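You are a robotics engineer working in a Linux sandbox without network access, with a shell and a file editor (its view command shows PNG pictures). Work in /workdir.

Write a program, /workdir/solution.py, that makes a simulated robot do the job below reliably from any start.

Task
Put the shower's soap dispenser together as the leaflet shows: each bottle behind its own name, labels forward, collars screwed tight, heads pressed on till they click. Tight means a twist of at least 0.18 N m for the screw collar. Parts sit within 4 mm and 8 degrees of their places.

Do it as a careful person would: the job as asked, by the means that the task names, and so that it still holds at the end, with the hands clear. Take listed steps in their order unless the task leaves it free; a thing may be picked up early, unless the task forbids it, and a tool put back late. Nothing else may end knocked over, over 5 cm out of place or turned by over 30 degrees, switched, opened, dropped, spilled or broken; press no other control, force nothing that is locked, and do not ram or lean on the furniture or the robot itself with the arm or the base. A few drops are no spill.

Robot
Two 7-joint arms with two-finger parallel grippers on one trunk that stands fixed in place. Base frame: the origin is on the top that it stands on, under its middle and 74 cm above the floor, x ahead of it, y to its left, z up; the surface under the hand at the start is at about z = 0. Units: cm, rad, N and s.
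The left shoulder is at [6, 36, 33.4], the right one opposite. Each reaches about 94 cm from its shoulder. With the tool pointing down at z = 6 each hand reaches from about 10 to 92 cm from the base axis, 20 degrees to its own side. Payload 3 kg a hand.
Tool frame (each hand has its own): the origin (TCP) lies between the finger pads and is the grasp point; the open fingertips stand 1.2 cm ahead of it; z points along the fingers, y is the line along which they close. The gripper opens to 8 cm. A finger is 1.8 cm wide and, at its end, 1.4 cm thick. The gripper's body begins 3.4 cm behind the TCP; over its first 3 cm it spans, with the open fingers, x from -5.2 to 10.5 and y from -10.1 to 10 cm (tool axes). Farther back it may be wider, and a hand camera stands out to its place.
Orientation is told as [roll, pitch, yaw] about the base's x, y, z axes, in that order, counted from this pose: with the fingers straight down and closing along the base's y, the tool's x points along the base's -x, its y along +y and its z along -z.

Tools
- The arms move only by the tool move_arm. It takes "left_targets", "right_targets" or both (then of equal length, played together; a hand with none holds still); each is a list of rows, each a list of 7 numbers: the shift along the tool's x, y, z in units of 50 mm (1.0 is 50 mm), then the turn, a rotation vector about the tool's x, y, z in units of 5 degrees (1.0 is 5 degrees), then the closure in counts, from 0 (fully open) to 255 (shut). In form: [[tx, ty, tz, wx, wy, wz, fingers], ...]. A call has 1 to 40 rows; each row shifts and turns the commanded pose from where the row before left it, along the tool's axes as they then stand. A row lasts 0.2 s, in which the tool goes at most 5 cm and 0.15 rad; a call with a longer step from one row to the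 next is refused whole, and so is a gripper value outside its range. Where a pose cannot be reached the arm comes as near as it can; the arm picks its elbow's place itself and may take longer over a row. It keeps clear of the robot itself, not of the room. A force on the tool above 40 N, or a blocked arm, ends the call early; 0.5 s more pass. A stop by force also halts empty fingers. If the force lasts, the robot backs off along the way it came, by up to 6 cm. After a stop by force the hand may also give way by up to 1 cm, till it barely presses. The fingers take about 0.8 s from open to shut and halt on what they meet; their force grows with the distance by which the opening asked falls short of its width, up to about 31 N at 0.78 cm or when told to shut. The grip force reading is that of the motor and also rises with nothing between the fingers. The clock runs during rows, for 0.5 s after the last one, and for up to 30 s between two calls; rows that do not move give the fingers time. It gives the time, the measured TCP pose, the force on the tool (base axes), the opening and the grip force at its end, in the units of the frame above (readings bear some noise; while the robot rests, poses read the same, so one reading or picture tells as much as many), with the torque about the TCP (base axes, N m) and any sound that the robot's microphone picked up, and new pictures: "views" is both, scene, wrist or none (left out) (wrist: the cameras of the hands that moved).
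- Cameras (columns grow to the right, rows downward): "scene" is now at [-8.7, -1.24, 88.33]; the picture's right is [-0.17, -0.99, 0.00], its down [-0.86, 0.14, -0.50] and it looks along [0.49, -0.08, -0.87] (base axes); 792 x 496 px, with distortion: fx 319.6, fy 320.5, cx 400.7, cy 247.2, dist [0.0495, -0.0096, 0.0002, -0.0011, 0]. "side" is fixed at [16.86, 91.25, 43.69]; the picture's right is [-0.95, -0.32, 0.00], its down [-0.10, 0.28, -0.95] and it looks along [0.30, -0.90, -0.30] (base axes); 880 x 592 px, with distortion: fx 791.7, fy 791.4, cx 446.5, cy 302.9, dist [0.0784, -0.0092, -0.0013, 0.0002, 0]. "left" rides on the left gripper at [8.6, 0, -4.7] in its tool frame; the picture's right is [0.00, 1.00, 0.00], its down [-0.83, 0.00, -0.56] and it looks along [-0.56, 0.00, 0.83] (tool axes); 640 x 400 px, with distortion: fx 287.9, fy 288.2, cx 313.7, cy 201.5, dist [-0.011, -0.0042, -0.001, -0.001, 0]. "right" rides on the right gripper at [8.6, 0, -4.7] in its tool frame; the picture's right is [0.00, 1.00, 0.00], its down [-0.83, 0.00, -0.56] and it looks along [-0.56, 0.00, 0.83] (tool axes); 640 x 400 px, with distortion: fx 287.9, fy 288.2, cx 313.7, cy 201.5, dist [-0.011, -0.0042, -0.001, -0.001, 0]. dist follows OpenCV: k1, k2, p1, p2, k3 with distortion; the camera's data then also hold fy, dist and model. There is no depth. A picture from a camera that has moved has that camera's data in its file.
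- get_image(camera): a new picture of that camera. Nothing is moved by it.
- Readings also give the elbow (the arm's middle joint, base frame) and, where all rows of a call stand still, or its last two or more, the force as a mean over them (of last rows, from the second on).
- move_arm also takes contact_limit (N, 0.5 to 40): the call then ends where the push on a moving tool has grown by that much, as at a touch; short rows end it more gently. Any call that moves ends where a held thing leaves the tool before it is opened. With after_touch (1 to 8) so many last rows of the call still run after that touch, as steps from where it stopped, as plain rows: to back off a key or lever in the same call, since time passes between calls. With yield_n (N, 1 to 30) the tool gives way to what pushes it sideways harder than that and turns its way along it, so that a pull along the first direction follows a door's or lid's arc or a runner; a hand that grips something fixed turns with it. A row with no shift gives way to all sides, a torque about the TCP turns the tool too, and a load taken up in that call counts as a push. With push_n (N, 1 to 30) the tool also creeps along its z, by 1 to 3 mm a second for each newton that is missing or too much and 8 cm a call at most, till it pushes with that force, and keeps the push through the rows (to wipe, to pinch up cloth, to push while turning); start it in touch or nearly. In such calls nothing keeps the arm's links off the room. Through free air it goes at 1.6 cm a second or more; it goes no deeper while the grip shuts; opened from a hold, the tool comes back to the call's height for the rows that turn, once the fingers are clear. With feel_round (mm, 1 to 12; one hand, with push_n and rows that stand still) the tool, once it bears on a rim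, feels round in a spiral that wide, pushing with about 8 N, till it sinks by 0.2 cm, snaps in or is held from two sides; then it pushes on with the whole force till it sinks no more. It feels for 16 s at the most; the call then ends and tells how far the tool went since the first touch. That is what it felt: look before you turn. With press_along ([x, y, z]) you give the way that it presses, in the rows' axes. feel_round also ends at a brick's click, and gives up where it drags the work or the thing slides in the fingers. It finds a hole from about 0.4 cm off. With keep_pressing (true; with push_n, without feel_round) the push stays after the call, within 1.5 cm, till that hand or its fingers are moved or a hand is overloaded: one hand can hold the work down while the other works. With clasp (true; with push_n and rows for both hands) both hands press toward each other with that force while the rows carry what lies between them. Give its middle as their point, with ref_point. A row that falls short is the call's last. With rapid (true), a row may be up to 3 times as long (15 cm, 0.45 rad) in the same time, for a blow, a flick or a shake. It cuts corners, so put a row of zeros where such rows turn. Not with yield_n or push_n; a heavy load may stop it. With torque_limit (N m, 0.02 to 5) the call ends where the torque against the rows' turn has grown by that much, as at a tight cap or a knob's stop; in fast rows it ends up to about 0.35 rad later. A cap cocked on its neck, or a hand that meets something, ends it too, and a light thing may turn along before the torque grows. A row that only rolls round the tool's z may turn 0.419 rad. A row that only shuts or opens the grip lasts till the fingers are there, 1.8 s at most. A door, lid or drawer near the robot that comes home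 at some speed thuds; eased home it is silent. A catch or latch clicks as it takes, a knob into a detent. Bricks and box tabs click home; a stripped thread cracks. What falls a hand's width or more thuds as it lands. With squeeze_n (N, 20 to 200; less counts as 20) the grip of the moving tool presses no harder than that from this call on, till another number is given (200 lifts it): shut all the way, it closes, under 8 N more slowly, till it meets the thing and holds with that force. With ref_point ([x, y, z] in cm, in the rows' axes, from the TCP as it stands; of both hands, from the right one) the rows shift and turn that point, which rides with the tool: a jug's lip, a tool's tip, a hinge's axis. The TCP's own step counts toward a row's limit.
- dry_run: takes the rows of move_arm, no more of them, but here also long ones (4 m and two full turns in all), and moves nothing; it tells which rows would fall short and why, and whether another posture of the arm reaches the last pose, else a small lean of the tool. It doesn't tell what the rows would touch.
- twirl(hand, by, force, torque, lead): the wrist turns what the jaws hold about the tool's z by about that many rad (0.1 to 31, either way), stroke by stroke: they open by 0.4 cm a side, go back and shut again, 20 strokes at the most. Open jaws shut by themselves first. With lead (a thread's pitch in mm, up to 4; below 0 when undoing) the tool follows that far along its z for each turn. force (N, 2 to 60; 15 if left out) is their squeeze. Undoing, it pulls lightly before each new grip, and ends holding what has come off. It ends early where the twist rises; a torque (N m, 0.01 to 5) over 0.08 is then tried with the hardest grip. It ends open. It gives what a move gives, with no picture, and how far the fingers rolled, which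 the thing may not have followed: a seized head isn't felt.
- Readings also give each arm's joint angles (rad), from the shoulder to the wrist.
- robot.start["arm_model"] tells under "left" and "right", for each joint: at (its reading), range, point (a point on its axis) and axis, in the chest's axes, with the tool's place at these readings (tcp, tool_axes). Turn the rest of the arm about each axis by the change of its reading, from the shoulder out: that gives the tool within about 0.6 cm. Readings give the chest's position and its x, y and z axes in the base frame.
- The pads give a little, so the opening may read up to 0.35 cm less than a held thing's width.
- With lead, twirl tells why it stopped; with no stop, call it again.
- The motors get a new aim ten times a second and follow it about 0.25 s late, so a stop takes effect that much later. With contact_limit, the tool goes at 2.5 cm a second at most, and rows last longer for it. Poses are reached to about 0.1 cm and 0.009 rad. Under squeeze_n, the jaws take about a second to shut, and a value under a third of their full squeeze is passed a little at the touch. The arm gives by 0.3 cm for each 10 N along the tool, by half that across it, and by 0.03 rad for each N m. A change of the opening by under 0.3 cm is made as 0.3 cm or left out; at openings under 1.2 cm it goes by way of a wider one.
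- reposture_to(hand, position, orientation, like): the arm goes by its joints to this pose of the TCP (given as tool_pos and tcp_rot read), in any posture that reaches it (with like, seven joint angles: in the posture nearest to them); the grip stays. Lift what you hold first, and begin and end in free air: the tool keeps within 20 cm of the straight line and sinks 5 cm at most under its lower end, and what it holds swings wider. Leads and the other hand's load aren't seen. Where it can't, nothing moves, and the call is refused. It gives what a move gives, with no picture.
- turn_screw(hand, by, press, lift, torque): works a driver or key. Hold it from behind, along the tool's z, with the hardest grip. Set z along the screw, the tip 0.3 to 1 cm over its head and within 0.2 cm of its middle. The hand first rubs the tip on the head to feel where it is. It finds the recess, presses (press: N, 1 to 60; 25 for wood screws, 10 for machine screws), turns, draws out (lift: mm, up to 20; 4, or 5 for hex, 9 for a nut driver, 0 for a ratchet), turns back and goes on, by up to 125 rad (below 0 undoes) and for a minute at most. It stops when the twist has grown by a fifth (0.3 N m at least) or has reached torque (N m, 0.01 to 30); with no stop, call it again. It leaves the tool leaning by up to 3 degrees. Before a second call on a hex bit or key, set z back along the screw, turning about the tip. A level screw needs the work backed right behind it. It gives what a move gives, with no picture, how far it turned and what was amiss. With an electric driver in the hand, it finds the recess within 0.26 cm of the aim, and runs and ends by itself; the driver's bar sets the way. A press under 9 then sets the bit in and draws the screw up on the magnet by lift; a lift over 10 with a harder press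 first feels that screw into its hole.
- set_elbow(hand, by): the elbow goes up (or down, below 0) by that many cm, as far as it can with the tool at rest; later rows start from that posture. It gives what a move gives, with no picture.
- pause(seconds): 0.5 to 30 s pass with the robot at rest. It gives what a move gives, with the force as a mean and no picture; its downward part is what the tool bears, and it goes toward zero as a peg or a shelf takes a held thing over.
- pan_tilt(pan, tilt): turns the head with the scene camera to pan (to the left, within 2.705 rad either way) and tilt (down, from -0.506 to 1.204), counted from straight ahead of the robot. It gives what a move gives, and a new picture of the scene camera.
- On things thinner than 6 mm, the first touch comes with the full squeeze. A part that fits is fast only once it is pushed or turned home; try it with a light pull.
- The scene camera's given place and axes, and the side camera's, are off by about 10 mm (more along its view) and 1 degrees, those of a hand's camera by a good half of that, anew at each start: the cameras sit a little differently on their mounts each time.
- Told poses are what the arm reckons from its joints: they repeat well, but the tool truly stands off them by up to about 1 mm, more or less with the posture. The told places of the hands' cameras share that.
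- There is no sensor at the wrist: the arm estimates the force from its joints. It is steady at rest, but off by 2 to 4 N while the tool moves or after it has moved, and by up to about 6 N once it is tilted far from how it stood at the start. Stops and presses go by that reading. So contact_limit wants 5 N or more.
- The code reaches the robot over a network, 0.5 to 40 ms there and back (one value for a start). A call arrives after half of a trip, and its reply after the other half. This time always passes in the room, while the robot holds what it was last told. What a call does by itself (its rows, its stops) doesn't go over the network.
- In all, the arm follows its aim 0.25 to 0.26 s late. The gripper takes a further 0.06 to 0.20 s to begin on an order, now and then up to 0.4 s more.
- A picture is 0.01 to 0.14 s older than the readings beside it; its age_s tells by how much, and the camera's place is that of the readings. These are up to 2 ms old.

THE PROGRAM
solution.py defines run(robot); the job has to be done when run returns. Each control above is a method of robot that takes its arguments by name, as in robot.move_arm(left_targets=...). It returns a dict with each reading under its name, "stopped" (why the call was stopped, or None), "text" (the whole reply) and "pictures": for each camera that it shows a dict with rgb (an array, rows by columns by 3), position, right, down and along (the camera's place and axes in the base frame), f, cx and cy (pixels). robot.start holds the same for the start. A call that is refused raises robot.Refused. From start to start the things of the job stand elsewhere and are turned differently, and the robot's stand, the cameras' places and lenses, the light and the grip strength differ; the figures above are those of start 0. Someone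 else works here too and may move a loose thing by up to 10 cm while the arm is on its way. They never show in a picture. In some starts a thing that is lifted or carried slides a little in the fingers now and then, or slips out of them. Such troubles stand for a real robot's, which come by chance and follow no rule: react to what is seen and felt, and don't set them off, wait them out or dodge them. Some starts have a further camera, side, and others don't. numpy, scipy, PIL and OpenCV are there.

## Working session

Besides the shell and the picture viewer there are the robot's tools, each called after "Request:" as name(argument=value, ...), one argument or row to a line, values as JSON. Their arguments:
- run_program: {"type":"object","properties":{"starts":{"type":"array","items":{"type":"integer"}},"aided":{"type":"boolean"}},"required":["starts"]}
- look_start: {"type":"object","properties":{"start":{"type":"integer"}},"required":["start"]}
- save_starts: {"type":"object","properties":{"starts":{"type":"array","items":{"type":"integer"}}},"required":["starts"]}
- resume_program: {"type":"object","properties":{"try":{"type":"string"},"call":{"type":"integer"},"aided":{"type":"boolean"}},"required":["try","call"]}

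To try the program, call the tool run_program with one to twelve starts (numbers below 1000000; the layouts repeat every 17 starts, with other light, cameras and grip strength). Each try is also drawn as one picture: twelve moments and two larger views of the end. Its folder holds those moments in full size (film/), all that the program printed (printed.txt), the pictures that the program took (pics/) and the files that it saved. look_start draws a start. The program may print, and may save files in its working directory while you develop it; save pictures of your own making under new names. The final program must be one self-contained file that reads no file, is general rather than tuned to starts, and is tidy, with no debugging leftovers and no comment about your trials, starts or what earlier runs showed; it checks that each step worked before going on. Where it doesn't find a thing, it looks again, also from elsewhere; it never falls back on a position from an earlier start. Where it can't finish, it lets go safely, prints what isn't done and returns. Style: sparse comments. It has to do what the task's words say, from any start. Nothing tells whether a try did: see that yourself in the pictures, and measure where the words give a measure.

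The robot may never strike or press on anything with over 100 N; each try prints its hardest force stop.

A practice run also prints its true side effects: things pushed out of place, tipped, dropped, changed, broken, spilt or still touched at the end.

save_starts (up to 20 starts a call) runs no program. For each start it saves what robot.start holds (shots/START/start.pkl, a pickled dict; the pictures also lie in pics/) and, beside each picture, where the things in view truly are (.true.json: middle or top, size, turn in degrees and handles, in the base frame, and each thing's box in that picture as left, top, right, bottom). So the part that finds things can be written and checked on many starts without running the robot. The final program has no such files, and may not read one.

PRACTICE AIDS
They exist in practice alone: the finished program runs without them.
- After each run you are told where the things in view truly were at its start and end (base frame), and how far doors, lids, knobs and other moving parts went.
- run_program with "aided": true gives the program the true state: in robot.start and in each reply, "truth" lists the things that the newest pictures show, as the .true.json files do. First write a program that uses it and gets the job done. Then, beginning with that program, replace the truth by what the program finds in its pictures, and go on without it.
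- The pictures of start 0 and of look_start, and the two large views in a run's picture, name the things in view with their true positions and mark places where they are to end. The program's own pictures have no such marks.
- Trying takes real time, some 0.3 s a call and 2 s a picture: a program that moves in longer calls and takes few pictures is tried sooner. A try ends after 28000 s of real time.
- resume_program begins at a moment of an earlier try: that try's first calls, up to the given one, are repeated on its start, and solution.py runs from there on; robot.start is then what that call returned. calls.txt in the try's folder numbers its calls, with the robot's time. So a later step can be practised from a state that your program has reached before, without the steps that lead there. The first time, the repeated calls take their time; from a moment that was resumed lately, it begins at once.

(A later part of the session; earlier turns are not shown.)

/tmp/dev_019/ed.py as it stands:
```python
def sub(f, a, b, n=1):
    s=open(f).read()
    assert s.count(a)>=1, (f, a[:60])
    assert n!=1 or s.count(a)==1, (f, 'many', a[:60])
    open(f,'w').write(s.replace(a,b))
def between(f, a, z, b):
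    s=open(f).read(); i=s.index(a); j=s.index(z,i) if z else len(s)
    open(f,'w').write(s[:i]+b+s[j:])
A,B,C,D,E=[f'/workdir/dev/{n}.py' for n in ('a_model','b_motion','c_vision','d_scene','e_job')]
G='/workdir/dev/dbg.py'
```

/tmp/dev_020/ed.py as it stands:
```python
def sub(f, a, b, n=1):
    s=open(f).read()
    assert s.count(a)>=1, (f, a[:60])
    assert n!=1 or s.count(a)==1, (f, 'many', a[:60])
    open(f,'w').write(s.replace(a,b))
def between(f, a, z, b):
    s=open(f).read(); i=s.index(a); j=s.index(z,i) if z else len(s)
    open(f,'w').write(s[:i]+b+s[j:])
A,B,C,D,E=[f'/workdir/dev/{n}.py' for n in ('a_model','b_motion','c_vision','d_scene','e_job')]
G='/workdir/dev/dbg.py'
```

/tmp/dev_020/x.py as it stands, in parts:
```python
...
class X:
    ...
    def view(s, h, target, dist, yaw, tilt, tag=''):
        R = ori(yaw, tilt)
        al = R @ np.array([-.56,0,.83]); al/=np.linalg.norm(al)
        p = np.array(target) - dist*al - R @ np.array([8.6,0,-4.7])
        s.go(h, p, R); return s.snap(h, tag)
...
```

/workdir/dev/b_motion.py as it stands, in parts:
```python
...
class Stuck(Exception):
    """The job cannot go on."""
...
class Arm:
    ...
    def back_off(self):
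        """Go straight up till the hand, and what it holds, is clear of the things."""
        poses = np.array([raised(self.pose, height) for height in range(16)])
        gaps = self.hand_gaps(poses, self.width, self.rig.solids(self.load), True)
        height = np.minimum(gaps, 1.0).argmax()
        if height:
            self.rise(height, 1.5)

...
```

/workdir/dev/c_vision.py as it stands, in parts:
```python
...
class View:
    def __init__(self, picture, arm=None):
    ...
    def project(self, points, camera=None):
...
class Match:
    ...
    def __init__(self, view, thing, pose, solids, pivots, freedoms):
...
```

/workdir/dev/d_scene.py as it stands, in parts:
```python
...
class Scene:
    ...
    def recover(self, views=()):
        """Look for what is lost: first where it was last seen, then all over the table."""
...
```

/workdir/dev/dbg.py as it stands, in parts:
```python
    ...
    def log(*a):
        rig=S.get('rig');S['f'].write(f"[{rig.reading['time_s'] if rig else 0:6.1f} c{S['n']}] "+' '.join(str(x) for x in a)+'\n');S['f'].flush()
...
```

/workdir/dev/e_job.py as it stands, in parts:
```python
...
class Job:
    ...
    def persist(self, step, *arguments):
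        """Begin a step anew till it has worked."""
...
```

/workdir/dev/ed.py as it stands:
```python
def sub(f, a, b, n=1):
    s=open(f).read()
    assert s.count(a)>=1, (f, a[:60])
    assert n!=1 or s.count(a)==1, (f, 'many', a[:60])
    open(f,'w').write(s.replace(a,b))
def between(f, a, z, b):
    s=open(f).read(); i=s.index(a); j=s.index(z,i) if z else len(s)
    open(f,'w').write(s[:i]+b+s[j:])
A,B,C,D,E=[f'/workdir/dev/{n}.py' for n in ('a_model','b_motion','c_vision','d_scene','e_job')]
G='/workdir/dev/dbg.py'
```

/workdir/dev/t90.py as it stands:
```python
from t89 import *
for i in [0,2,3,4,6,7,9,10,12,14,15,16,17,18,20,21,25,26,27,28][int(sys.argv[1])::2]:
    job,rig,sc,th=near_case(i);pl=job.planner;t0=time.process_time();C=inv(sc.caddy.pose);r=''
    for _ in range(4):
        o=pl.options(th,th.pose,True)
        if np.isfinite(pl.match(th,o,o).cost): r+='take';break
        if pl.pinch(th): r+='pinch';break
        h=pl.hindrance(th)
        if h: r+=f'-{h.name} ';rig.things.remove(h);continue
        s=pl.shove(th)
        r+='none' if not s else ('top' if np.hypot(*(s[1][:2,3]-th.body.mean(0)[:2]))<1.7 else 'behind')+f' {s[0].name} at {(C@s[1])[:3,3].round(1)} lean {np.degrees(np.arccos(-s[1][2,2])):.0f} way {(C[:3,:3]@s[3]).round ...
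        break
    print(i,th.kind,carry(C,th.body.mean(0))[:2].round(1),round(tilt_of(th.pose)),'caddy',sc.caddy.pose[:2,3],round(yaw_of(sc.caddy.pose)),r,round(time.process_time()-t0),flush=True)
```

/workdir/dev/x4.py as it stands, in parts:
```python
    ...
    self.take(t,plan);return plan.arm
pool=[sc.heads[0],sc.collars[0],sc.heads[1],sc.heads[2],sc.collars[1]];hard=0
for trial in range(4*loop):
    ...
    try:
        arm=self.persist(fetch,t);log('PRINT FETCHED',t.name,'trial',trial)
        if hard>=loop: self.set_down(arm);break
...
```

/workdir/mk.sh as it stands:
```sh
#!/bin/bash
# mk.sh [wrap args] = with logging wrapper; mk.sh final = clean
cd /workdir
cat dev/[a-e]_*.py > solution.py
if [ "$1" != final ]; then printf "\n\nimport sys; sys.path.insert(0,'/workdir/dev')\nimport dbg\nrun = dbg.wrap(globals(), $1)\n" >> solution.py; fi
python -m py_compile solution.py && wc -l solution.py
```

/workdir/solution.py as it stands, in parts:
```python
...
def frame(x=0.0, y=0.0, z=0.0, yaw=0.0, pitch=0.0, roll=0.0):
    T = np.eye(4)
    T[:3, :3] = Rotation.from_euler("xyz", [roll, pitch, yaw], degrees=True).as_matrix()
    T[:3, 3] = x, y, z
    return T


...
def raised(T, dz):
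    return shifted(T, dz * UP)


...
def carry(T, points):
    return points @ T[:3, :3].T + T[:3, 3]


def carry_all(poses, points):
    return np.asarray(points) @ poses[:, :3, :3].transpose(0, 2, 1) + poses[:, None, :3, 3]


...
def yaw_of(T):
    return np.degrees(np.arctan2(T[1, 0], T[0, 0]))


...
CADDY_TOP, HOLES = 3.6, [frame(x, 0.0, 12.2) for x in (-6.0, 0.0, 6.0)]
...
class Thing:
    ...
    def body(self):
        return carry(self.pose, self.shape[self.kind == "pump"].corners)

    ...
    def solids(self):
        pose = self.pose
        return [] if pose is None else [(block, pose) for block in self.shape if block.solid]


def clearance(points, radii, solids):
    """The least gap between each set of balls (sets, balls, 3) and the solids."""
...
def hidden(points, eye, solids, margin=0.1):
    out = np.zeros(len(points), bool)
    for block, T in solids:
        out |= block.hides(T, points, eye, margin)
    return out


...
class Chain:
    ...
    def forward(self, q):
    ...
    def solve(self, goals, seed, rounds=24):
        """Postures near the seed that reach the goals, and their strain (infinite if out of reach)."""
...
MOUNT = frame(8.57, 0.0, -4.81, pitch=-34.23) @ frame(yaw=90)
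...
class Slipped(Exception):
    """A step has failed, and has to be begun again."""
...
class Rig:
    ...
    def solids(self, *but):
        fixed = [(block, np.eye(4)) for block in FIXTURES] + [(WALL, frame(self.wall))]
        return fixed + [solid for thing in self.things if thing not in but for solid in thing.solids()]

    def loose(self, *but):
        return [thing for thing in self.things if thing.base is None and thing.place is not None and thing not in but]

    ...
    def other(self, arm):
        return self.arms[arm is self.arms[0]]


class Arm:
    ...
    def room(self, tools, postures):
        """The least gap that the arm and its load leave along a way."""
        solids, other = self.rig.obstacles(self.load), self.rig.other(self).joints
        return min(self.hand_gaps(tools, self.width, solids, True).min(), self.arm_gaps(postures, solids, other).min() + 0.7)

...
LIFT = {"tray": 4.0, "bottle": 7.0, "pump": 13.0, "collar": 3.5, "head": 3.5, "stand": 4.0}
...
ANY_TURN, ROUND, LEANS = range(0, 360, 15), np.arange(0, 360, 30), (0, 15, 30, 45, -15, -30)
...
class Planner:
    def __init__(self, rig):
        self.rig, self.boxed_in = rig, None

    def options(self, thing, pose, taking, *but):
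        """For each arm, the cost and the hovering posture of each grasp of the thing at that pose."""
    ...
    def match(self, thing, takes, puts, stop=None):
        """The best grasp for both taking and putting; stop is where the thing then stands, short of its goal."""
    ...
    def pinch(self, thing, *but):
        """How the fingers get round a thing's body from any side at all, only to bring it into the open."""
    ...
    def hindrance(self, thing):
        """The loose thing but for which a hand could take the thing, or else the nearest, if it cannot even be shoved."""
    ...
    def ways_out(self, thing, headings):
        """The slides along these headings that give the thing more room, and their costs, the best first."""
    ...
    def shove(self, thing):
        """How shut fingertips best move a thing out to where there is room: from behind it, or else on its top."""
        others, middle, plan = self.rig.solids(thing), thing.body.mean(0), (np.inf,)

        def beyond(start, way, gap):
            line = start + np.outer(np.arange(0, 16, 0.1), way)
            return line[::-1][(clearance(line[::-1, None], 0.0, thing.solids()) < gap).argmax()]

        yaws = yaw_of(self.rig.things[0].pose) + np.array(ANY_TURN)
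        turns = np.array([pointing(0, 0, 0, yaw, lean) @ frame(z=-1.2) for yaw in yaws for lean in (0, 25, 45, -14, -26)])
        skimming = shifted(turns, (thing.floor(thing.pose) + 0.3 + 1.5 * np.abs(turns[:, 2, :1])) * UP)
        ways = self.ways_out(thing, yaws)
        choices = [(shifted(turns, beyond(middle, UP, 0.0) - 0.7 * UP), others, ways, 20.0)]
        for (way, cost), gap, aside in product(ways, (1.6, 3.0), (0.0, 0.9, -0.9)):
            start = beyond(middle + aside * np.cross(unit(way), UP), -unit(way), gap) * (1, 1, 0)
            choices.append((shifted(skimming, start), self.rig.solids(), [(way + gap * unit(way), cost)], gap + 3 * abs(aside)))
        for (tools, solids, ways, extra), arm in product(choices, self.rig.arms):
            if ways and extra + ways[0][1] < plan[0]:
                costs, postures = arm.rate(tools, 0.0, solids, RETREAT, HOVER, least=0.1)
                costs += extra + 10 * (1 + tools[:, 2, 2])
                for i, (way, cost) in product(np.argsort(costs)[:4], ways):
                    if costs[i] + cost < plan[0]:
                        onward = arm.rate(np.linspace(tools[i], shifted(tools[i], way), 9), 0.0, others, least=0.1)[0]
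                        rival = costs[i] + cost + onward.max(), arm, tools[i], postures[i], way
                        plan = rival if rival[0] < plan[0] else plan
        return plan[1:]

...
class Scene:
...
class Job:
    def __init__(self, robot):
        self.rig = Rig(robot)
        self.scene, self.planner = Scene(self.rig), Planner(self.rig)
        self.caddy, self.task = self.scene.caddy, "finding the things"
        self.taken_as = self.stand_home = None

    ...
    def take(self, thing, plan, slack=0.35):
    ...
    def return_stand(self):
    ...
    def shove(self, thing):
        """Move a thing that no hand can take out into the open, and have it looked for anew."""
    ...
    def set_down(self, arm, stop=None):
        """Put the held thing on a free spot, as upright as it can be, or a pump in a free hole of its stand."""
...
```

```bash
cd /workdir && grep -vE "^\[.*\]     v" runs/053_start1/log.txt | cut -c1-200 | head -60
```

```text
[1302.5 c0] WALL 83.0
[1302.5 c0] > lose collar [57.9 -3.   1.9]
[1302.5 c0] > examine collar [57.9 -3.   1.9] tilt 180
[1328.7 c11] > search 3 views ['collar'][]
[1328.7 c11]   FOUND collar centre [58.  -3.1  1. ] tilt 180
[1328.7 c11] > make_room collar [58.  -3.1  1.9] tilt 180
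[1328.7 c11] > shove collar [58.  -3.1  1.9]
[1328.7 c11] > lose collar [58.  -3.1  1.9]
[1328.7 c11] PRINT no hand could take the collar from where it was
[1328.7 c11] > examine collar [58.  -3.1  1.9] tilt 180
[1377.2 c22] > search 3 views ['collar'][]
[1377.2 c22]   FOUND collar centre [58.  -3.1  1. ] tilt 180
[1377.2 c22] > make_room collar [58.  -3.1  1.9] tilt 180
[1377.2 c22] > shove collar [58.  -3.1  1.9]
[1377.2 c22] > lose collar [58.  -3.1  1.9]
[1377.2 c22] PRINT no hand could take the collar from where it was
[1377.2 c22] > examine collar [58.  -3.1  1.9] tilt 180
[1432.0 c34] > search 3 views ['collar'][]
[1432.0 c34]   FOUND collar centre [58.  -3.1  1. ] tilt 180
[1432.0 c34] > make_room collar [58.  -3.1  1.9] tilt 180
[1432.0 c34] > shove collar [58.  -3.1  1.9]
[1432.0 c34] > lose collar [58.  -3.1  1.9]
[1432.0 c34] PRINT no hand could take the collar from where it was
[1432.0 c34] > examine collar [58.  -3.1  1.9] tilt 180
[1489.4 c46] > search 3 views ['collar'][]
[1489.4 c46]   FOUND collar centre [58.  -3.1  1. ] tilt 180
[1489.4 c46] > make_room collar [58.  -3.1  1.9] tilt 180
[1489.4 c46] > shove collar [58.  -3.1  1.9]
[1489.4 c46] > lose collar [58.  -3.1  1.9]
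[1489.4 c46] PRINT no hand could take the collar from where it was
[1489.4 c46] > examine collar [58.  -3.1  1.9] tilt 180
[1546.9 c58] > search 3 views ['collar'][]
[1546.9 c58]   FOUND collar centre [58.  -3.1  1. ] tilt 180
[1546.9 c58] > make_room collar [58.  -3.1  1.9] tilt 180
[1546.9 c58] > shove collar [58.  -3.1  1.9]
[1546.9 c58] > lose collar [58.  -3.1  1.9]
[1546.9 c58] PRINT no hand could take the collar from where it was
[1546.9 c58] > examine collar [58.  -3.1  1.9] tilt 180
[1605.7 c70] > search 3 views ['collar'][]
[1605.7 c70]   FOUND collar centre [58.  -3.1  1. ] tilt 180
[1605.7 c70] > make_room collar [58.  -3.1  1.9] tilt 180
[1605.7 c70] > shove collar [58.  -3.1  1.9]
[1605.7 c70] > lose collar [58.  -3.1  1.9]
[1605.7 c70] PRINT no hand could take the collar from where it was
[1605.7 c70] > examine collar [58.  -3.1  1.9] tilt 180
[1662.3 c82] > search 3 views ['collar'][]
[1662.3 c82]   FOUND collar centre [58.  -3.1  1. ] tilt 180
[1662.3 c82] > make_room collar [58.  -3.1  1.9] tilt 180
[1662.3 c82] > shove collar [58.  -3.1  1.9]
[1662.3 c82] > lose collar [58.  -3.1  1.9]
[1662.3 c82] PRINT no hand could take the collar from where it was
[1662.3 c82] RESUME DONE
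[1699.6 c85] cpu 216
```

```bash
cd /workdir/dev && cat > /tmp/e5.py <<'EOF'
from ed import *
between(B,'    def hindrance(self, thing):','    def ways_out(self, thing, headings):','''    def hindrances(self, thing):
        """The loose things but for which a hand could take the thing, or else all near it, if it cannot even be shoved."""
        def gap(other):
            return clearance(thing.body[None], 0.0, other.solids())[0]

        laden, self.boxed_in = [other.base for other in self.rig.things], thing
        near = sorted((other for other in self.rig.loose(thing, *laden) if other.kind in LIFT and gap(other) < 20), key=gap)
        for count in range(1, min(len(near), 3) + 1):
            takes = self.options(thing, thing.pose, True, *near[:count])
            if np.isfinite(self.match(thing, takes, takes).cost) or self.pinch(thing, *near[:count]):
                return near[:count][::-1]
        near = [other for other in near if gap(other) < 13]
        return [] if not near or self.shove(thing) else near

''')
between(E,'        other = self.planner.hindrance(thing)','    def return_stand(self):','''        for other in self.planner.hindrances(thing):
            plan = self.planner.plan([other], None)[1]
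            if np.isfinite(plan.cost):
                if other is self.scene.stand and self.stand_home is None:
                    self.stand_home = other.pose
                self.take(other, plan)
                self.set_down(plan.arm, plan.stop)
                raise Slipped(f"the {other.name} was in the way, and has been set aside")
        self.shove(thing)

''')
EOF
PYTHONPATH=. python /tmp/e5.py; cd ..; ./mk.sh final; awk 'length>128{print FILENAME":"FNR": "length}' dev/[a-e]_*.py; python -m pyflakes solution.py 2>&1 | head
```

```text
1898 solution.py
dev/b_motion.py:230: 134
dev/c_vision.py:227: 129
dev/e_job.py:175: 130
dev/e_job.py:295: 131
python3.13: No module named pyflakes
```

```bash
cd /workdir && awk 'length>128{print FILENAME":"FNR":"$0}' dev/[a-e]_*.py; sed -n 1,22p dev/a_model.py
```

```text
dev/b_motion.py:230:                across, upright = self.room(self.chain.forward(swing)[2], swing), self.room(legs, self.chain.solve(legs, seeds, 6)[0])
dev/c_vision.py:227:        lines = [view.project(carry_all(poses, [(x, y, 0.0) for y in range(-56, 57, 2)])) for x in (-5, -2.5, -0.7, 0.7, 2.5, 5)]
dev/e_job.py:175:            costs[i] += 3 * hidden(carry(goals[i], thing.skin)[::3], (raised(tools[i], entry) @ MOUNT)[:3, 3], solids).mean() ** 2
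dev/e_job.py:295:        holes = [(hole @ frame(yaw=yaw), 0.0) for hole in HOLES for yaw in ANY_TURN if all(abs(hole[0, 3] - x) > 2 for x in taken)]
"""Puts the shower's soap dispenser together: tray, bottles, dip pumps, collars, heads."""
from collections import namedtuple
from functools import cache
from itertools import permutations, product

import cv2
import numpy as np
from scipy.ndimage import maximum_filter
from scipy.spatial.transform import Rotation

# ---------------------------------------------------------------- poses (cm, degrees)

DOWN = np.diag([-1.0, 1.0, -1.0, 1.0])
UP = np.array([0.0, 0.0, 1.0])


def frame(x=0.0, y=0.0, z=0.0, yaw=0.0, pitch=0.0, roll=0.0):
    T = np.eye(4)
    T[:3, :3] = Rotation.from_euler("xyz", [roll, pitch, yaw], degrees=True).as_matrix()
    T[:3, 3] = x, y, z
    return T
```

```bash
cd /workdir/dev && sed -n 220,234p c_vision.py && cat > /tmp/e6.py <<'EOF'
from ed import *
sub(B,'''                across, upright = self.room(self.chain.forward(swing)[2], swing), self.room(legs, self.chain.solve(legs, seeds, 6)[0])
''','''                across = self.room(self.chain.forward(swing)[2], swing)
                upright = self.room(legs, self.chain.solve(legs, seeds, 6)[0])
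''')
sub(C,'''        lines = [view.project(carry_all(poses, [(x, y, 0.0) for y in range(-56, 57, 2)])) for x in (-5, -2.5, -0.7, 0.7, 2.5, 5)]
''','''        lines = [view.project(carry_all(poses, [(x, y, 0.0) for y in range(-56, 57, 2)]))
                 for x in (-5, -2.5, -0.7, 0.7, 2.5, 5)]
''')
sub(E,'''            costs[i] += 3 * hidden(carry(goals[i], thing.skin)[::3], (raised(tools[i], entry) @ MOUNT)[:3, 3], solids).mean() ** 2
''','''            eye = (raised(tools[i], entry) @ MOUNT)[:3, 3]
            costs[i] += 3 * hidden(carry(goals[i], thing.skin)[::3], eye, solids).mean() ** 2
''')
sub(E,'''        holes = [(hole @ frame(yaw=yaw), 0.0) for hole in HOLES for yaw in ANY_TURN if all(abs(hole[0, 3] - x) > 2 for x in taken)]
''','''        free = [hole for hole in HOLES if all(abs(hole[0, 3] - x) > 2 for x in taken)]
        holes = [(hole @ frame(yaw=yaw), 0.0) for hole in free for yaw in ANY_TURN]
''')
sub(B,"""        yaws = yaw_of(self.rig.things[0].pose) + np.array(ANY_TURN)
""","""        yaws = yaw_of(self.caddy.pose) + np.array(ANY_TURN)
""")
sub(B,"""    def __init__(self, rig):
        self.rig, self.boxed_in = rig, None
""","""    def __init__(self, rig, caddy):
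        self.rig, self.caddy, self.boxed_in = rig, caddy, None
""")
sub(E,"""        self.scene, self.planner = Scene(self.rig), Planner(self.rig)
        self.caddy, self.task = self.scene.caddy, "finding the things"
""","""        self.scene = Scene(self.rig)
        self.caddy, self.task = self.scene.caddy, "finding the things"
        self.planner = Planner(self.rig, self.caddy)
""")
EOF
PYTHONPATH=. python /tmp/e6.py; cd ..; ./mk.sh final; grep -n "def ways_out" -A42 solution.py; grep -n "def make_room" -A18 solution.py
```

```text
    return [(best[j, i] / len(keys), frame(xs[i + pad], ys[j + pad], 0.0, best_yaw[j, i]) @ lie) for j, i in peaks]


def find_wall(views):
    """How far ahead the pale wall stands, at the least: just behind the table's far edge."""
    poses, found = np.array([frame(x, yaw=yaw) for x in np.arange(62, 110, 0.5) for yaw in range(-3, 4)]), []
    for view in views:
        lines = [view.project(carry_all(poses, [(x, y, 0.0) for y in range(-56, 57, 2)])) for x in (-5, -2.5, -0.7, 0.7, 2.5, 5)]
        levels = np.array([sample(view.image(PALE), line) for line in lines])
        steps = np.maximum(levels[3:].min(0) - levels[:3].max(0), 0) * view.inside(lines[3])
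        scores = np.tanh(steps / 0.25).mean(1)
        found.append((scores.max(), poses[scores.argmax(), 0, 3]))
    return np.median([x for score, x in found if score > 0.5 * max(found)[0]]) + 1.0


1903 solution.py
847:    def ways_out(self, thing, headings):
848-        """The slides along these headings that give the thing more room, and their costs, the best first."""
849-        skin, others, ways = carry(thing.pose, thing.skin), self.rig.solids(thing), []
850-        for heading in headings:
851-            path = np.outer(np.arange(22.0), frame(yaw=heading)[:3, 0])
852-            rooms = clearance(skin + path[:, None], 0.0, others)
853-            gains = np.minimum(rooms - rooms[0], 6) + 10 * np.minimum(np.minimum.accumulate(rooms) + 0.3, 0)
854-            end = (gains - 0.1 * np.arange(len(path))).argmax()
855-            remote = np.linalg.norm((thing.body.mean(0) + path[end] - (42, 0, 0)) * (1, 0.3, 0))
856-            ways += [(path[end], 0.2 * end + 0.4 * remote - 2 * gains[end])] * bool(gains[end] > 1)
857-        return sorted(ways, key=lambda way: way[1])
858-
859-    def shove(self, thing):
860-        """How shut fingertips best move a thing out to where there is room: from behind it, or else on its top."""
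861-        others, middle, plan = self.rig.solids(thing), thing.body.mean(0), (np.inf,)
862-
863-        def beyond(start, way, gap):
864-            line = start + np.outer(np.arange(0, 16, 0.1), way)
865-            return line[::-1][(clearance(line[::-1, None], 0.0, thing.solids()) < gap).argmax()]
866-
867-        yaws = yaw_of(self.caddy.pose) + np.array(ANY_TURN)
868-        turns = np.array([pointing(0, 0, 0, yaw, lean) @ frame(z=-1.2) for yaw in yaws for lean in (0, 25, 45, -14, -26)])
869-        skimming = shifted(turns, (thing.floor(thing.pose) + 0.3 + 1.5 * np.abs(turns[:, 2, :1])) * UP)
870-        ways = self.ways_out(thing, yaws)
871-        choices = [(shifted(turns, beyond(middle, UP, 0.0) - 0.7 * UP), others, ways, 20.0)]
872-        for (way, cost), gap, aside in product(ways, (1.6, 3.0), (0.0, 0.9, -0.9)):
873-            start = beyond(middle + aside * np.cross(unit(way), UP), -unit(way), gap) * (1, 1, 0)
874-            choices.append((shifted(skimming, start), self.rig.solids(), [(way + gap * unit(way), cost)], gap + 3 * abs(aside)))
875-        for (tools, solids, ways, extra), arm in product(choices, self.rig.arms):
876-            if ways and extra + ways[0][1] < plan[0]:
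877-                costs, postures = arm.rate(tools, 0.0, solids, RETREAT, HOVER, least=0.1)
878-                costs += extra + 10 * (1 + tools[:, 2, 2])
879-                for i, (way, cost) in product(np.argsort(costs)[:4], ways):
880-                    if costs[i] + cost < plan[0]:
881-                        onward = arm.rate(np.linspace(tools[i], shifted(tools[i], way), 9), 0.0, others, least=0.1)[0]
882-                        rival = costs[i] + cost + onward.max(), arm, tools[i], postures[i], way
883-                        plan = rival if rival[0] < plan[0] else plan
884-        return plan[1:]
885-
886-    def rests(self, thing, stop):
887-        """Poses on free spots at which the held thing may be let go, and their costs."""
888-        closing, skin = unit(inv(thing.place)[:3, 1] * [1, 1, 0]), np.vstack([PALM_SKIN, fingers(1.0)[0].corners])
889-        rests, solids = [(stop, -9.0)] * (stop is not None), self.rig.solids(thing)
1508:    def make_room(self, thing):
1509-        """Bring a thing that is hard to get at into the open, or set aside what keeps the hands from it."""
1510-        plan = not thing.base and self.planner.pinch(thing)
1511-        if plan:
1512-            self.take(thing, plan, plan.width - 0.4)
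1513-            self.set_down(plan.arm)
1514-            raise Slipped(f"the {thing.name} has been brought into the open")
1515-        for other in self.planner.hindrances(thing):
1516-            plan = self.planner.plan([other], None)[1]
1517-            if np.isfinite(plan.cost):
1518-                if other is self.scene.stand and self.stand_home is None:
1519-                    self.stand_home = other.pose
1520-                self.take(other, plan)
1521-                self.set_down(plan.arm, plan.stop)
1522-                raise Slipped(f"the {other.name} was in the way, and has been set aside")
1523-        self.shove(thing)
1524-
1525-    def return_stand(self):
1526-        stand = self.scene.stand
```

```bash
cd /workdir/dev && cat > /tmp/e7.py <<'EOF'
from ed import *
between(B,'    def ways_out(self, thing, headings):','    def shove(self, thing):','''    def ways_out(self, thing, headings):
        """The slides along these headings that leave the thing easier to get at, and their costs, the best first."""
        skin, others, lengths, ways = carry(thing.pose, thing.skin), self.rig.solids(thing), np.arange(22.0), []
        for heading in headings:
            path = np.outer(lengths, frame(yaw=heading)[:3, 0])
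            rooms = clearance(skin + path[:, None], 0.0, others)
            remote = np.linalg.norm((thing.body.mean(0) + path - (42, 0, 0)) * (1, 0.3, 0), axis=1)
            costs = 0.2 * lengths + 0.4 * np.maximum(remote, 12) - 2 * np.minimum(rooms, 7)
            costs -= 20 * np.minimum(np.minimum.accumulate(rooms) + 0.3, 0)
            if costs.min() < costs[0] - 1:
                ways.append((path[costs.argmin()], costs.min()))
        return sorted(ways, key=lambda way: way[1])

''')
EOF
PYTHONPATH=. python /tmp/e7.py; sed -i 's/h=pl.hindrance(th)$/h=(pl.hindrances(th) or [None])[0]/' t90.py; (python t90.py 0 > ../v/n0.txt & python t90.py 1 > ../v/n1.txt; wait); cat ../v/n0.txt ../v/n1.txt | sort -n | cut -c1-140
```

```text
0 head [2. 9.] 90 caddy [42.  -4.3] -81 top right at [2.  9.6 2.5] lean 26 way [4. 6. 0.] 29
2 head [-2.4  8.3] 90 caddy [ 46.  -17.8] 177 -stand pinch 4
3 collar [5.4 8.4] 90 caddy [44.6  0.2] -9 none 23
4 collar [8.1 7.8] 90 caddy [ 39.5 -15. ] -90 -stand none 43
6 head [1.2 9.4] 90 caddy [47.1 -8.7] -91 top right at [1.2 9.7 2.5] lean 14 way [19.  0.  0.] 22
7 head [-11.8   9.7] 90 caddy [39.   9.7] 127 -stand pinch 5
9 collar [2.6 8.9] 0 caddy [54.9  3.4] -6 none 20
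10 head [-11.    8.1] 90 caddy [39.7  1.5] -175 behind left at [-4.8  8.6  2. ] lean 26 way [-9.  0.  0.] 35
12 head [-4.7  7.9] 180 caddy [33.4  7.7] 178 top left at [-4.7  8.5  2.4] lean 26 way [2. 7. 0.] 45
14 collar [-1.5  9. ] 0 caddy [41.4  2.1] -80 none 25
15 head [-1.9  8.8] 90 caddy [30.6 11.7] 110 behind right at [2.1 9.3 2. ] lean 26 way [-21.  -0.   0.] 29
16 head [-5.1  8. ] 180 caddy [38.4  0.9] 83 behind right at [-1.4  9.4  2. ] lean 26 way [-18.  -0.   0.] 27
17 head [8.6 9.2] 90 caddy [42.  -4.3] -81 behind right at [5.9 9.2 2. ] lean 26 way [5. 3. 0.] 39
18 collar [2.3 8.6] 180 caddy [58.   5.6] 179 -stand pinch 6
20 head [-0.1  8.5] 90 caddy [44.6  0.2] -9 behind right at [2.6 9.  2. ] lean 26 way [-22.   0.   0.] 23
21 head [12.2  8.7] 90 caddy [ 39.5 -15. ] -90 -stand pinch 4
25 head [2.  8.8] 180 caddy [40.5  0.8] -65 behind right at [-1.9  9.3  2. ] lean 26 way [19. -0.  0.] 27
26 head [1.3 8.2] 0 caddy [54.9  3.4] -6 none 22
27 head [-12.3   7.8] 90 caddy [39.7  1.5] -175 behind left at [-8.5 11.6  2. ] lean 26 way [-5. -3.  0.] 40
28 collar [7.6 8.5] 90 caddy [ 58.9 -14.2] 179 -stand pinch 4
```

```bash
cd /workdir/dev && python - <<'EOF'
from ed import *
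sub('x4.py','pool=[sc.heads[0]','''def persist(step,*a):
    for _ in range(8):
        try: sc.recover();return step(*a)
        except Slipped as e:
            log('PRINT',e)
            for arm in rig.arms: arm.back_off()
    raise Stuck('again and again')
pool=[sc.heads[0]''')
sub('x4.py','arm=self.persist(fetch,t)','arm=persist(fetch,t)')
EOF
cd ..; ./mk.sh "loop=2,seed=2"
```

```text
1909 solution.py
```

Request:
run_program(
  starts=[7,10,15,16],
)

```text
start 7: the program ran to its end; ended at 1370 s after 667 calls; force stops 0; side effects: none; picture: runs/054_start7/film.png
truly, at the start (base frame, cm): dispenser caddy middle [39.0, 9.7, 1.8], turned 127.0 degrees; drip tray middle [18.8, 11.5, 1.1], turned -84.0 degrees; green dispenser bottle middle [49.6, 43.1, 6.1], turned -100.0 degrees; dip pump middle [44.6, -10.3, 8.8], turned -73.0 degrees; orange dispenser bottle middle [26.0, 28.9, 6.1], turned -138.0 degrees; dip pump middle [46.4, -16.0, 8.8], turned -73.0 degrees; blue dispenser bottle middle [50.7, 33.4, 6.1], turned -139.0 degrees; dip pump middle [48.2, -21.8, 8.8], turned -73.0 degrees; screw collar middle [35.0, -8.0, 1.0], turned 85.0 degrees; pump head middle [15.9, -3.2, 1.1], turned -90.0 degrees; screw collar middle [35.6, -15.8, 1.0], turned -38.0 degrees; pump head middle [28.5, -15.5, 1.1], turned -61.0 degrees; screw collar middle [34.2, -24.6, 1.0], turned 28.0 degrees; pump head middle [13.7, -9.3, 1.1], turned -61.0 degrees; leaflet middle [67.7, 39.1, 13.3], turned -94.0 degrees; pump stand middle [46.4, -16.0, 6.1], turned -73.0 degrees
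truly, at the end (base frame, cm): dispenser caddy middle [39.1, 9.8, 1.8], turned 127.0 degrees; drip tray middle [41.8, 11.8, 3.9], turned -53.0 degrees; green dispenser bottle middle [41.6, 1.8, 7.1], turned 127.0 degrees; dip pump middle [32.2, 14.3, 9.8], turned -37.0 degrees; orange dispenser bottle middle [36.9, 8.0, 7.1], turned 127.0 degrees; dip pump middle [36.9, 8.1, 9.8], turned -38.0 degrees; blue dispenser bottle middle [32.1, 14.3, 7.1], turned 128.0 degrees; dip pump middle [41.7, 1.9, 9.8], turned -38.0 degrees; screw collar middle [37.0, 36.1, 1.0], turned 150.0 degrees; pump head middle [37.0, -39.0, 1.1], turned 179.0 degrees; screw collar middle [17.2, 34.1, 1.0], turned 161.0 degrees; pump head middle [59.9, -7.4, 1.1], turned 95.0 degrees; screw collar middle [34.2, -24.6, 1.0], turned 28.0 degrees; pump head middle [27.3, -11.4, 0.8], turned 5.0 degrees

start 10: the program ran to its end; ended at 1409 s after 633 calls; force stops 0; side effects: none; picture: runs/054_start10/film.png
truly, at the start (base frame, cm): dispenser caddy middle [39.7, 1.5, 1.8], turned -175.0 degrees; drip tray middle [28.0, -14.5, 1.1], turned 179.0 degrees; green dispenser bottle middle [39.6, 24.1, 6.1], turned -122.0 degrees; dip pump middle [50.7, -23.6, 8.8], turned -88.0 degrees; orange dispenser bottle middle [17.8, 8.1, 6.1], turned -138.0 degrees; dip pump middle [51.0, -29.6, 8.8], turned -88.0 degrees; blue dispenser bottle middle [30.6, 13.9, 6.1], turned 126.0 degrees; dip pump middle [51.2, -35.6, 8.8], turned -88.0 degrees; screw collar middle [40.4, -26.0, 1.0], turned -82.0 degrees; pump head middle [20.7, -24.0, 1.1], turned -62.0 degrees; screw collar middle [31.6, -25.5, 1.0], turned -95.0 degrees; pump head middle [13.4, -24.0, 1.1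], turned -76.0 degrees; screw collar middle [34.0, -36.4, 1.0], turned 121.0 degrees; pump head middle [26.1, -38.8, 1.1], turned -89.0 degrees; leaflet middle [67.5, 19.6, 13.3], turned -100.0 degrees; pump stand middle [51.0, -29.6, 6.1], turned -88.0 degrees
truly, at the end (base frame, cm): dispenser caddy middle [39.7, 1.6, 1.8], turned -175.0 degrees; drip tray middle [39.5, 5.0, 3.9], turned -175.0 degrees; green dispenser bottle middle [47.8, -0.5, 7.1], turned -175.0 degrees; dip pump middle [32.3, -1.9, 9.8], turned -56.0 degrees; orange dispenser bottle middle [39.9, -1.2, 7.1], turned -176.0 degrees; dip pump middle [39.8, -1.3, 9.8], turned -55.0 degrees; blue dispenser bottle middle [32.2, -1.9, 7.1], turned -176.0 degrees; dip pump middle [47.8, -0.4, 9.8], turned -56.0 degrees; screw collar middle [37.2, 20.9, 1.0], turned 98.0 degrees; pump head middle [56.0, -2.6, 1.1], turned 115.0 degrees; screw collar middle [31.6, -25.5, 1.0], turned -95.0 degrees; pump head middle [13.4, -24.0, 1.1], turned -76.0 degrees; screw collar middle [34.0, -36.4, 1.0], turned 121.0 degrees; pump head middle [26.1, -38.8, 1.1], turned -89.0 degrees

start 15: the program ran to its end; ended at 1091 s after 469 calls; force stops 0; side effects: none; picture: runs/054_start15/film.png
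truly, at the start (base frame, cm): dispenser caddy middle [30.6, 11.7, 1.8], turned 110.0 degrees; drip tray middle [14.7, 10.9, 1.1], turned -84.0 degrees; green dispenser bottle middle [23.0, 45.1, 6.1], turned 46.0 degrees; dip pump middle [43.3, -8.7, 8.8], turned -106.0 degrees; orange dispenser bottle middle [26.5, 31.5, 6.1], turned -105.0 degrees; dip pump middle [41.6, -14.5, 8.8], turned -106.0 degrees; blue dispenser bottle middle [37.5, 33.5, 6.1], turned 116.0 degrees; dip pump middle [40.0, -20.2, 8.8], turned -106.0 degrees; screw collar middle [29.5, -12.5, 1.0], turned 95.0 degrees; pump head middle [24.3, -5.1, 1.1], turned -87.0 degrees; screw collar middle [30.4, -19.2, 1.0], turned 67.0 degrees; pump head middle [4.6, -11.3, 1.1], turned -86.0 degrees; screw collar middle [27.2, -24.8, 1.0], turned 90.0 degrees; pump head middle [8.5, -22.1, 1.1], turned -119.0 degrees; leaflet middle [58.8, 26.4, 13.3], turned -94.0 degrees; pump stand middle [41.6, -14.5, 6.1], turned -106.0 degrees
truly, at the end (base frame, cm): dispenser caddy middle [30.6, 11.7, 1.8], turned 110.0 degrees; drip tray middle [33.8, 12.8, 3.9], turned 110.0 degrees; green dispenser bottle middle [30.6, 3.3, 7.1], turned 110.0 degrees; dip pump middle [25.3, 17.9, 9.8], turned -86.0 degrees; orange dispenser bottle middle [28.0, 10.7, 7.1], turned 110.0 degrees; dip pump middle [28.0, 10.8, 9.8], turned -70.0 degrees; blue dispenser bottle middle [25.2, 17.9, 7.1], turned 110.0 degrees; dip pump middle [30.5, 3.3, 9.8], turned -84.0 degrees; screw collar middle [58.0, -18.0, 1.0], turned 124.0 degrees; pump head middle [13.5, 31.1, 0.8], turned -77.0 degrees; screw collar middle [30.4, -19.2, 1.0], turned 67.0 degrees; pump head middle [4.6, -11.3, 1.1], turned -86.0 degrees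; screw collar middle [27.2, -24.8, 1.0], turned 90.0 degrees; pump head middle [8.5, -22.1, 1.1], turned -119.0 degrees

start 16: the program ran to its end; ended at 1015 s after 583 calls; force stops 0; side effects: none; picture: runs/054_start16/film.png
truly, at the start (base frame, cm): dispenser caddy middle [38.4, 0.9, 1.8], turned 83.0 degrees; drip tray middle [24.6, -3.9, 1.1], turned -104.0 degrees; green dispenser bottle middle [41.8, 31.8, 6.1], turned -110.0 degrees; dip pump middle [53.4, -20.7, 8.8], turned -88.0 degrees; orange dispenser bottle middle [24.6, 12.4, 6.1], turned -133.0 degrees; dip pump middle [53.6, -26.7, 8.8], turned -88.0 degrees; blue dispenser bottle middle [37.2, 21.3, 6.1], turned -162.0 degrees; dip pump middle [53.8, -32.7, 8.8], turned -88.0 degrees; screw collar middle [40.4, -17.4, 1.0], turned 96.0 degrees; pump head middle [27.5, -18.1, 1.1], turned -105.0 degrees; screw collar middle [34.1, -19.0, 1.0], turned 100.0 degrees; pump head middle [29.6, -26.4, 1.1], turned -136.0 degrees; screw collar middle [42.8, -23.2, 1.0], turned 67.0 degrees; pump head middle [13.2, -24.7, 1.1], turned -65.0 degrees; leaflet middle [66.7, 30.4, 13.3], turned -92.0 degrees; pump stand middle [53.6, -26.7, 6.1], turned -88.0 degrees
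truly, at the end (base frame, cm): dispenser caddy middle [38.4, 0.9, 1.8], turned 83.0 degrees; drip tray middle [41.7, 0.4, 3.9], turned -97.0 degrees; green dispenser bottle middle [34.6, -6.5, 7.1], turned 83.0 degrees; dip pump middle [36.8, 9.1, 9.8], turned -54.0 degrees; orange dispenser bottle middle [35.7, 1.2, 7.1], turned 83.0 degrees; dip pump middle [35.8, 1.2, 9.8], turned -52.0 degrees; blue dispenser bottle middle [36.7, 9.0, 7.1], turned 82.0 degrees; dip pump middle [34.7, -6.4, 9.8], turned -53.0 degrees; screw collar middle [58.1, -3.0, 1.0], turned 108.0 degrees; pump head middle [39.2, 26.0, 0.8], turned 66.0 degrees; screw collar middle [34.1, -19.0, 1.0], turned 101.0 degrees; pump head middle [29.6, -26.4, 1.1], turned -136.0 degrees; screw collar middle [42.8, -23.2, 1.0], turned 67.0 degrees; pump head middle [13.2, -24.7, 1.1], turned -65.0 degrees
```

```bash
cd /workdir && for s in 7 10 15 16; do echo "== $s"; sed -n '/LOOP START/,$p' runs/054_start$s/log.txt | grep -E "PRINT|passed its|Error|> take (stand|.*bottle)" | grep -v "has slipped out" | sed 's/^\[[^]]*\] //;s/PRINT //' | uniq -c | cut -c1-110 | head -30; done
```

```text
== 7
      1 FETCHED head trial 0
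      1 LANDED head [14.5  0.9  2.1] 180 easy
      1 FETCHED collar trial 1
      1 LANDED collar [14.3  7.2  1.9] 180 easy
      1 the collar is not where it was
      1 FETCHED collar trial 2
      1 LANDED collar [14.8 17.3  0. ] 0 easy
      1 FETCHED head trial 3
      1 LANDED head [9.7 7.8 2.2] 179 HARD
      1 the head was in the way, and has been set aside
      1 the collar was in the way, and has been set aside
      1 no hand could take the head from where it was
      1 FETCHED head trial 4
      1 LANDED head [-9.9 20.4  1.1] 90 easy
      1 FETCHED head trial 5
      1 LANDED head [16.   2.7  2.1] 180 easy
      1 FETCHED head trial 6
      1 LANDED head [-25.4  -4.9   0. ] 0 easy
      1 FETCHED collar trial 7
      1 LANDED collar [32.5  2.6  1.9] 180 HARD
      1 LOOP DONE
== 10
      1 FETCHED head trial 0
      1 LANDED head [-3.5  8.7  2.1] 180 HARD
      1 the head has been brought into the open
      1 FETCHED head trial 1
      1 LANDED head [-5.5  8.3  2.1] 180 HARD
      8 no hand could take the head from where it was
      1 TRIAL FAILED head again and again
      1 FETCHED collar trial 3
      1 LOOP DONE
== 15
      1 FETCHED head trial 0
      1 LANDED head [-0.8 11.1  2.3] 180 HARD
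      1 the head has been brought into the open
      1 FETCHED head trial 1
      1 LANDED head [22.3  9.1  1.1] 90 HARD
      8 no hand could take the head from where it was
      1 TRIAL FAILED head again and again
      1 FETCHED collar trial 3
      1 LOOP DONE
== 16
      1 FETCHED head trial 0
      1 LANDED head [-16.9  -1.6   0. ] 0 HARD
      1 the collar was in the way, and has been set aside
      1 FETCHED head trial 1
      1 LANDED head [10.  13.2  1.1] 90 HARD
      1 the head has been brought into the open
      1 the right hand missed the head
      1 the head is not where it was
      1 FETCHED head trial 2
      1 LOOP DONE
```

```bash
cd /workdir && ./mk.sh final && cp solution.py v/final_055.py && mkdir -p v/bak055 && cp dev/[a-e]_*.py v/bak055/ && grep -nE "open\(|pickle|import dbg|truth" solution.py; tail -12 solution.py
```

```text
1904 solution.py
    def lay_down(self, arm):
        arm.lower(arm.load.floor(arm.load.pose) + 1.0)
        self.release(arm, arm.load.pose, None)


def run(robot):
    job = Job(robot)
    try:
        job.run()
    except (Stuck, Slipped, robot.Refused) as trouble:
        print(f"Not done: {job.task}; {trouble}")
    job.leave()
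```

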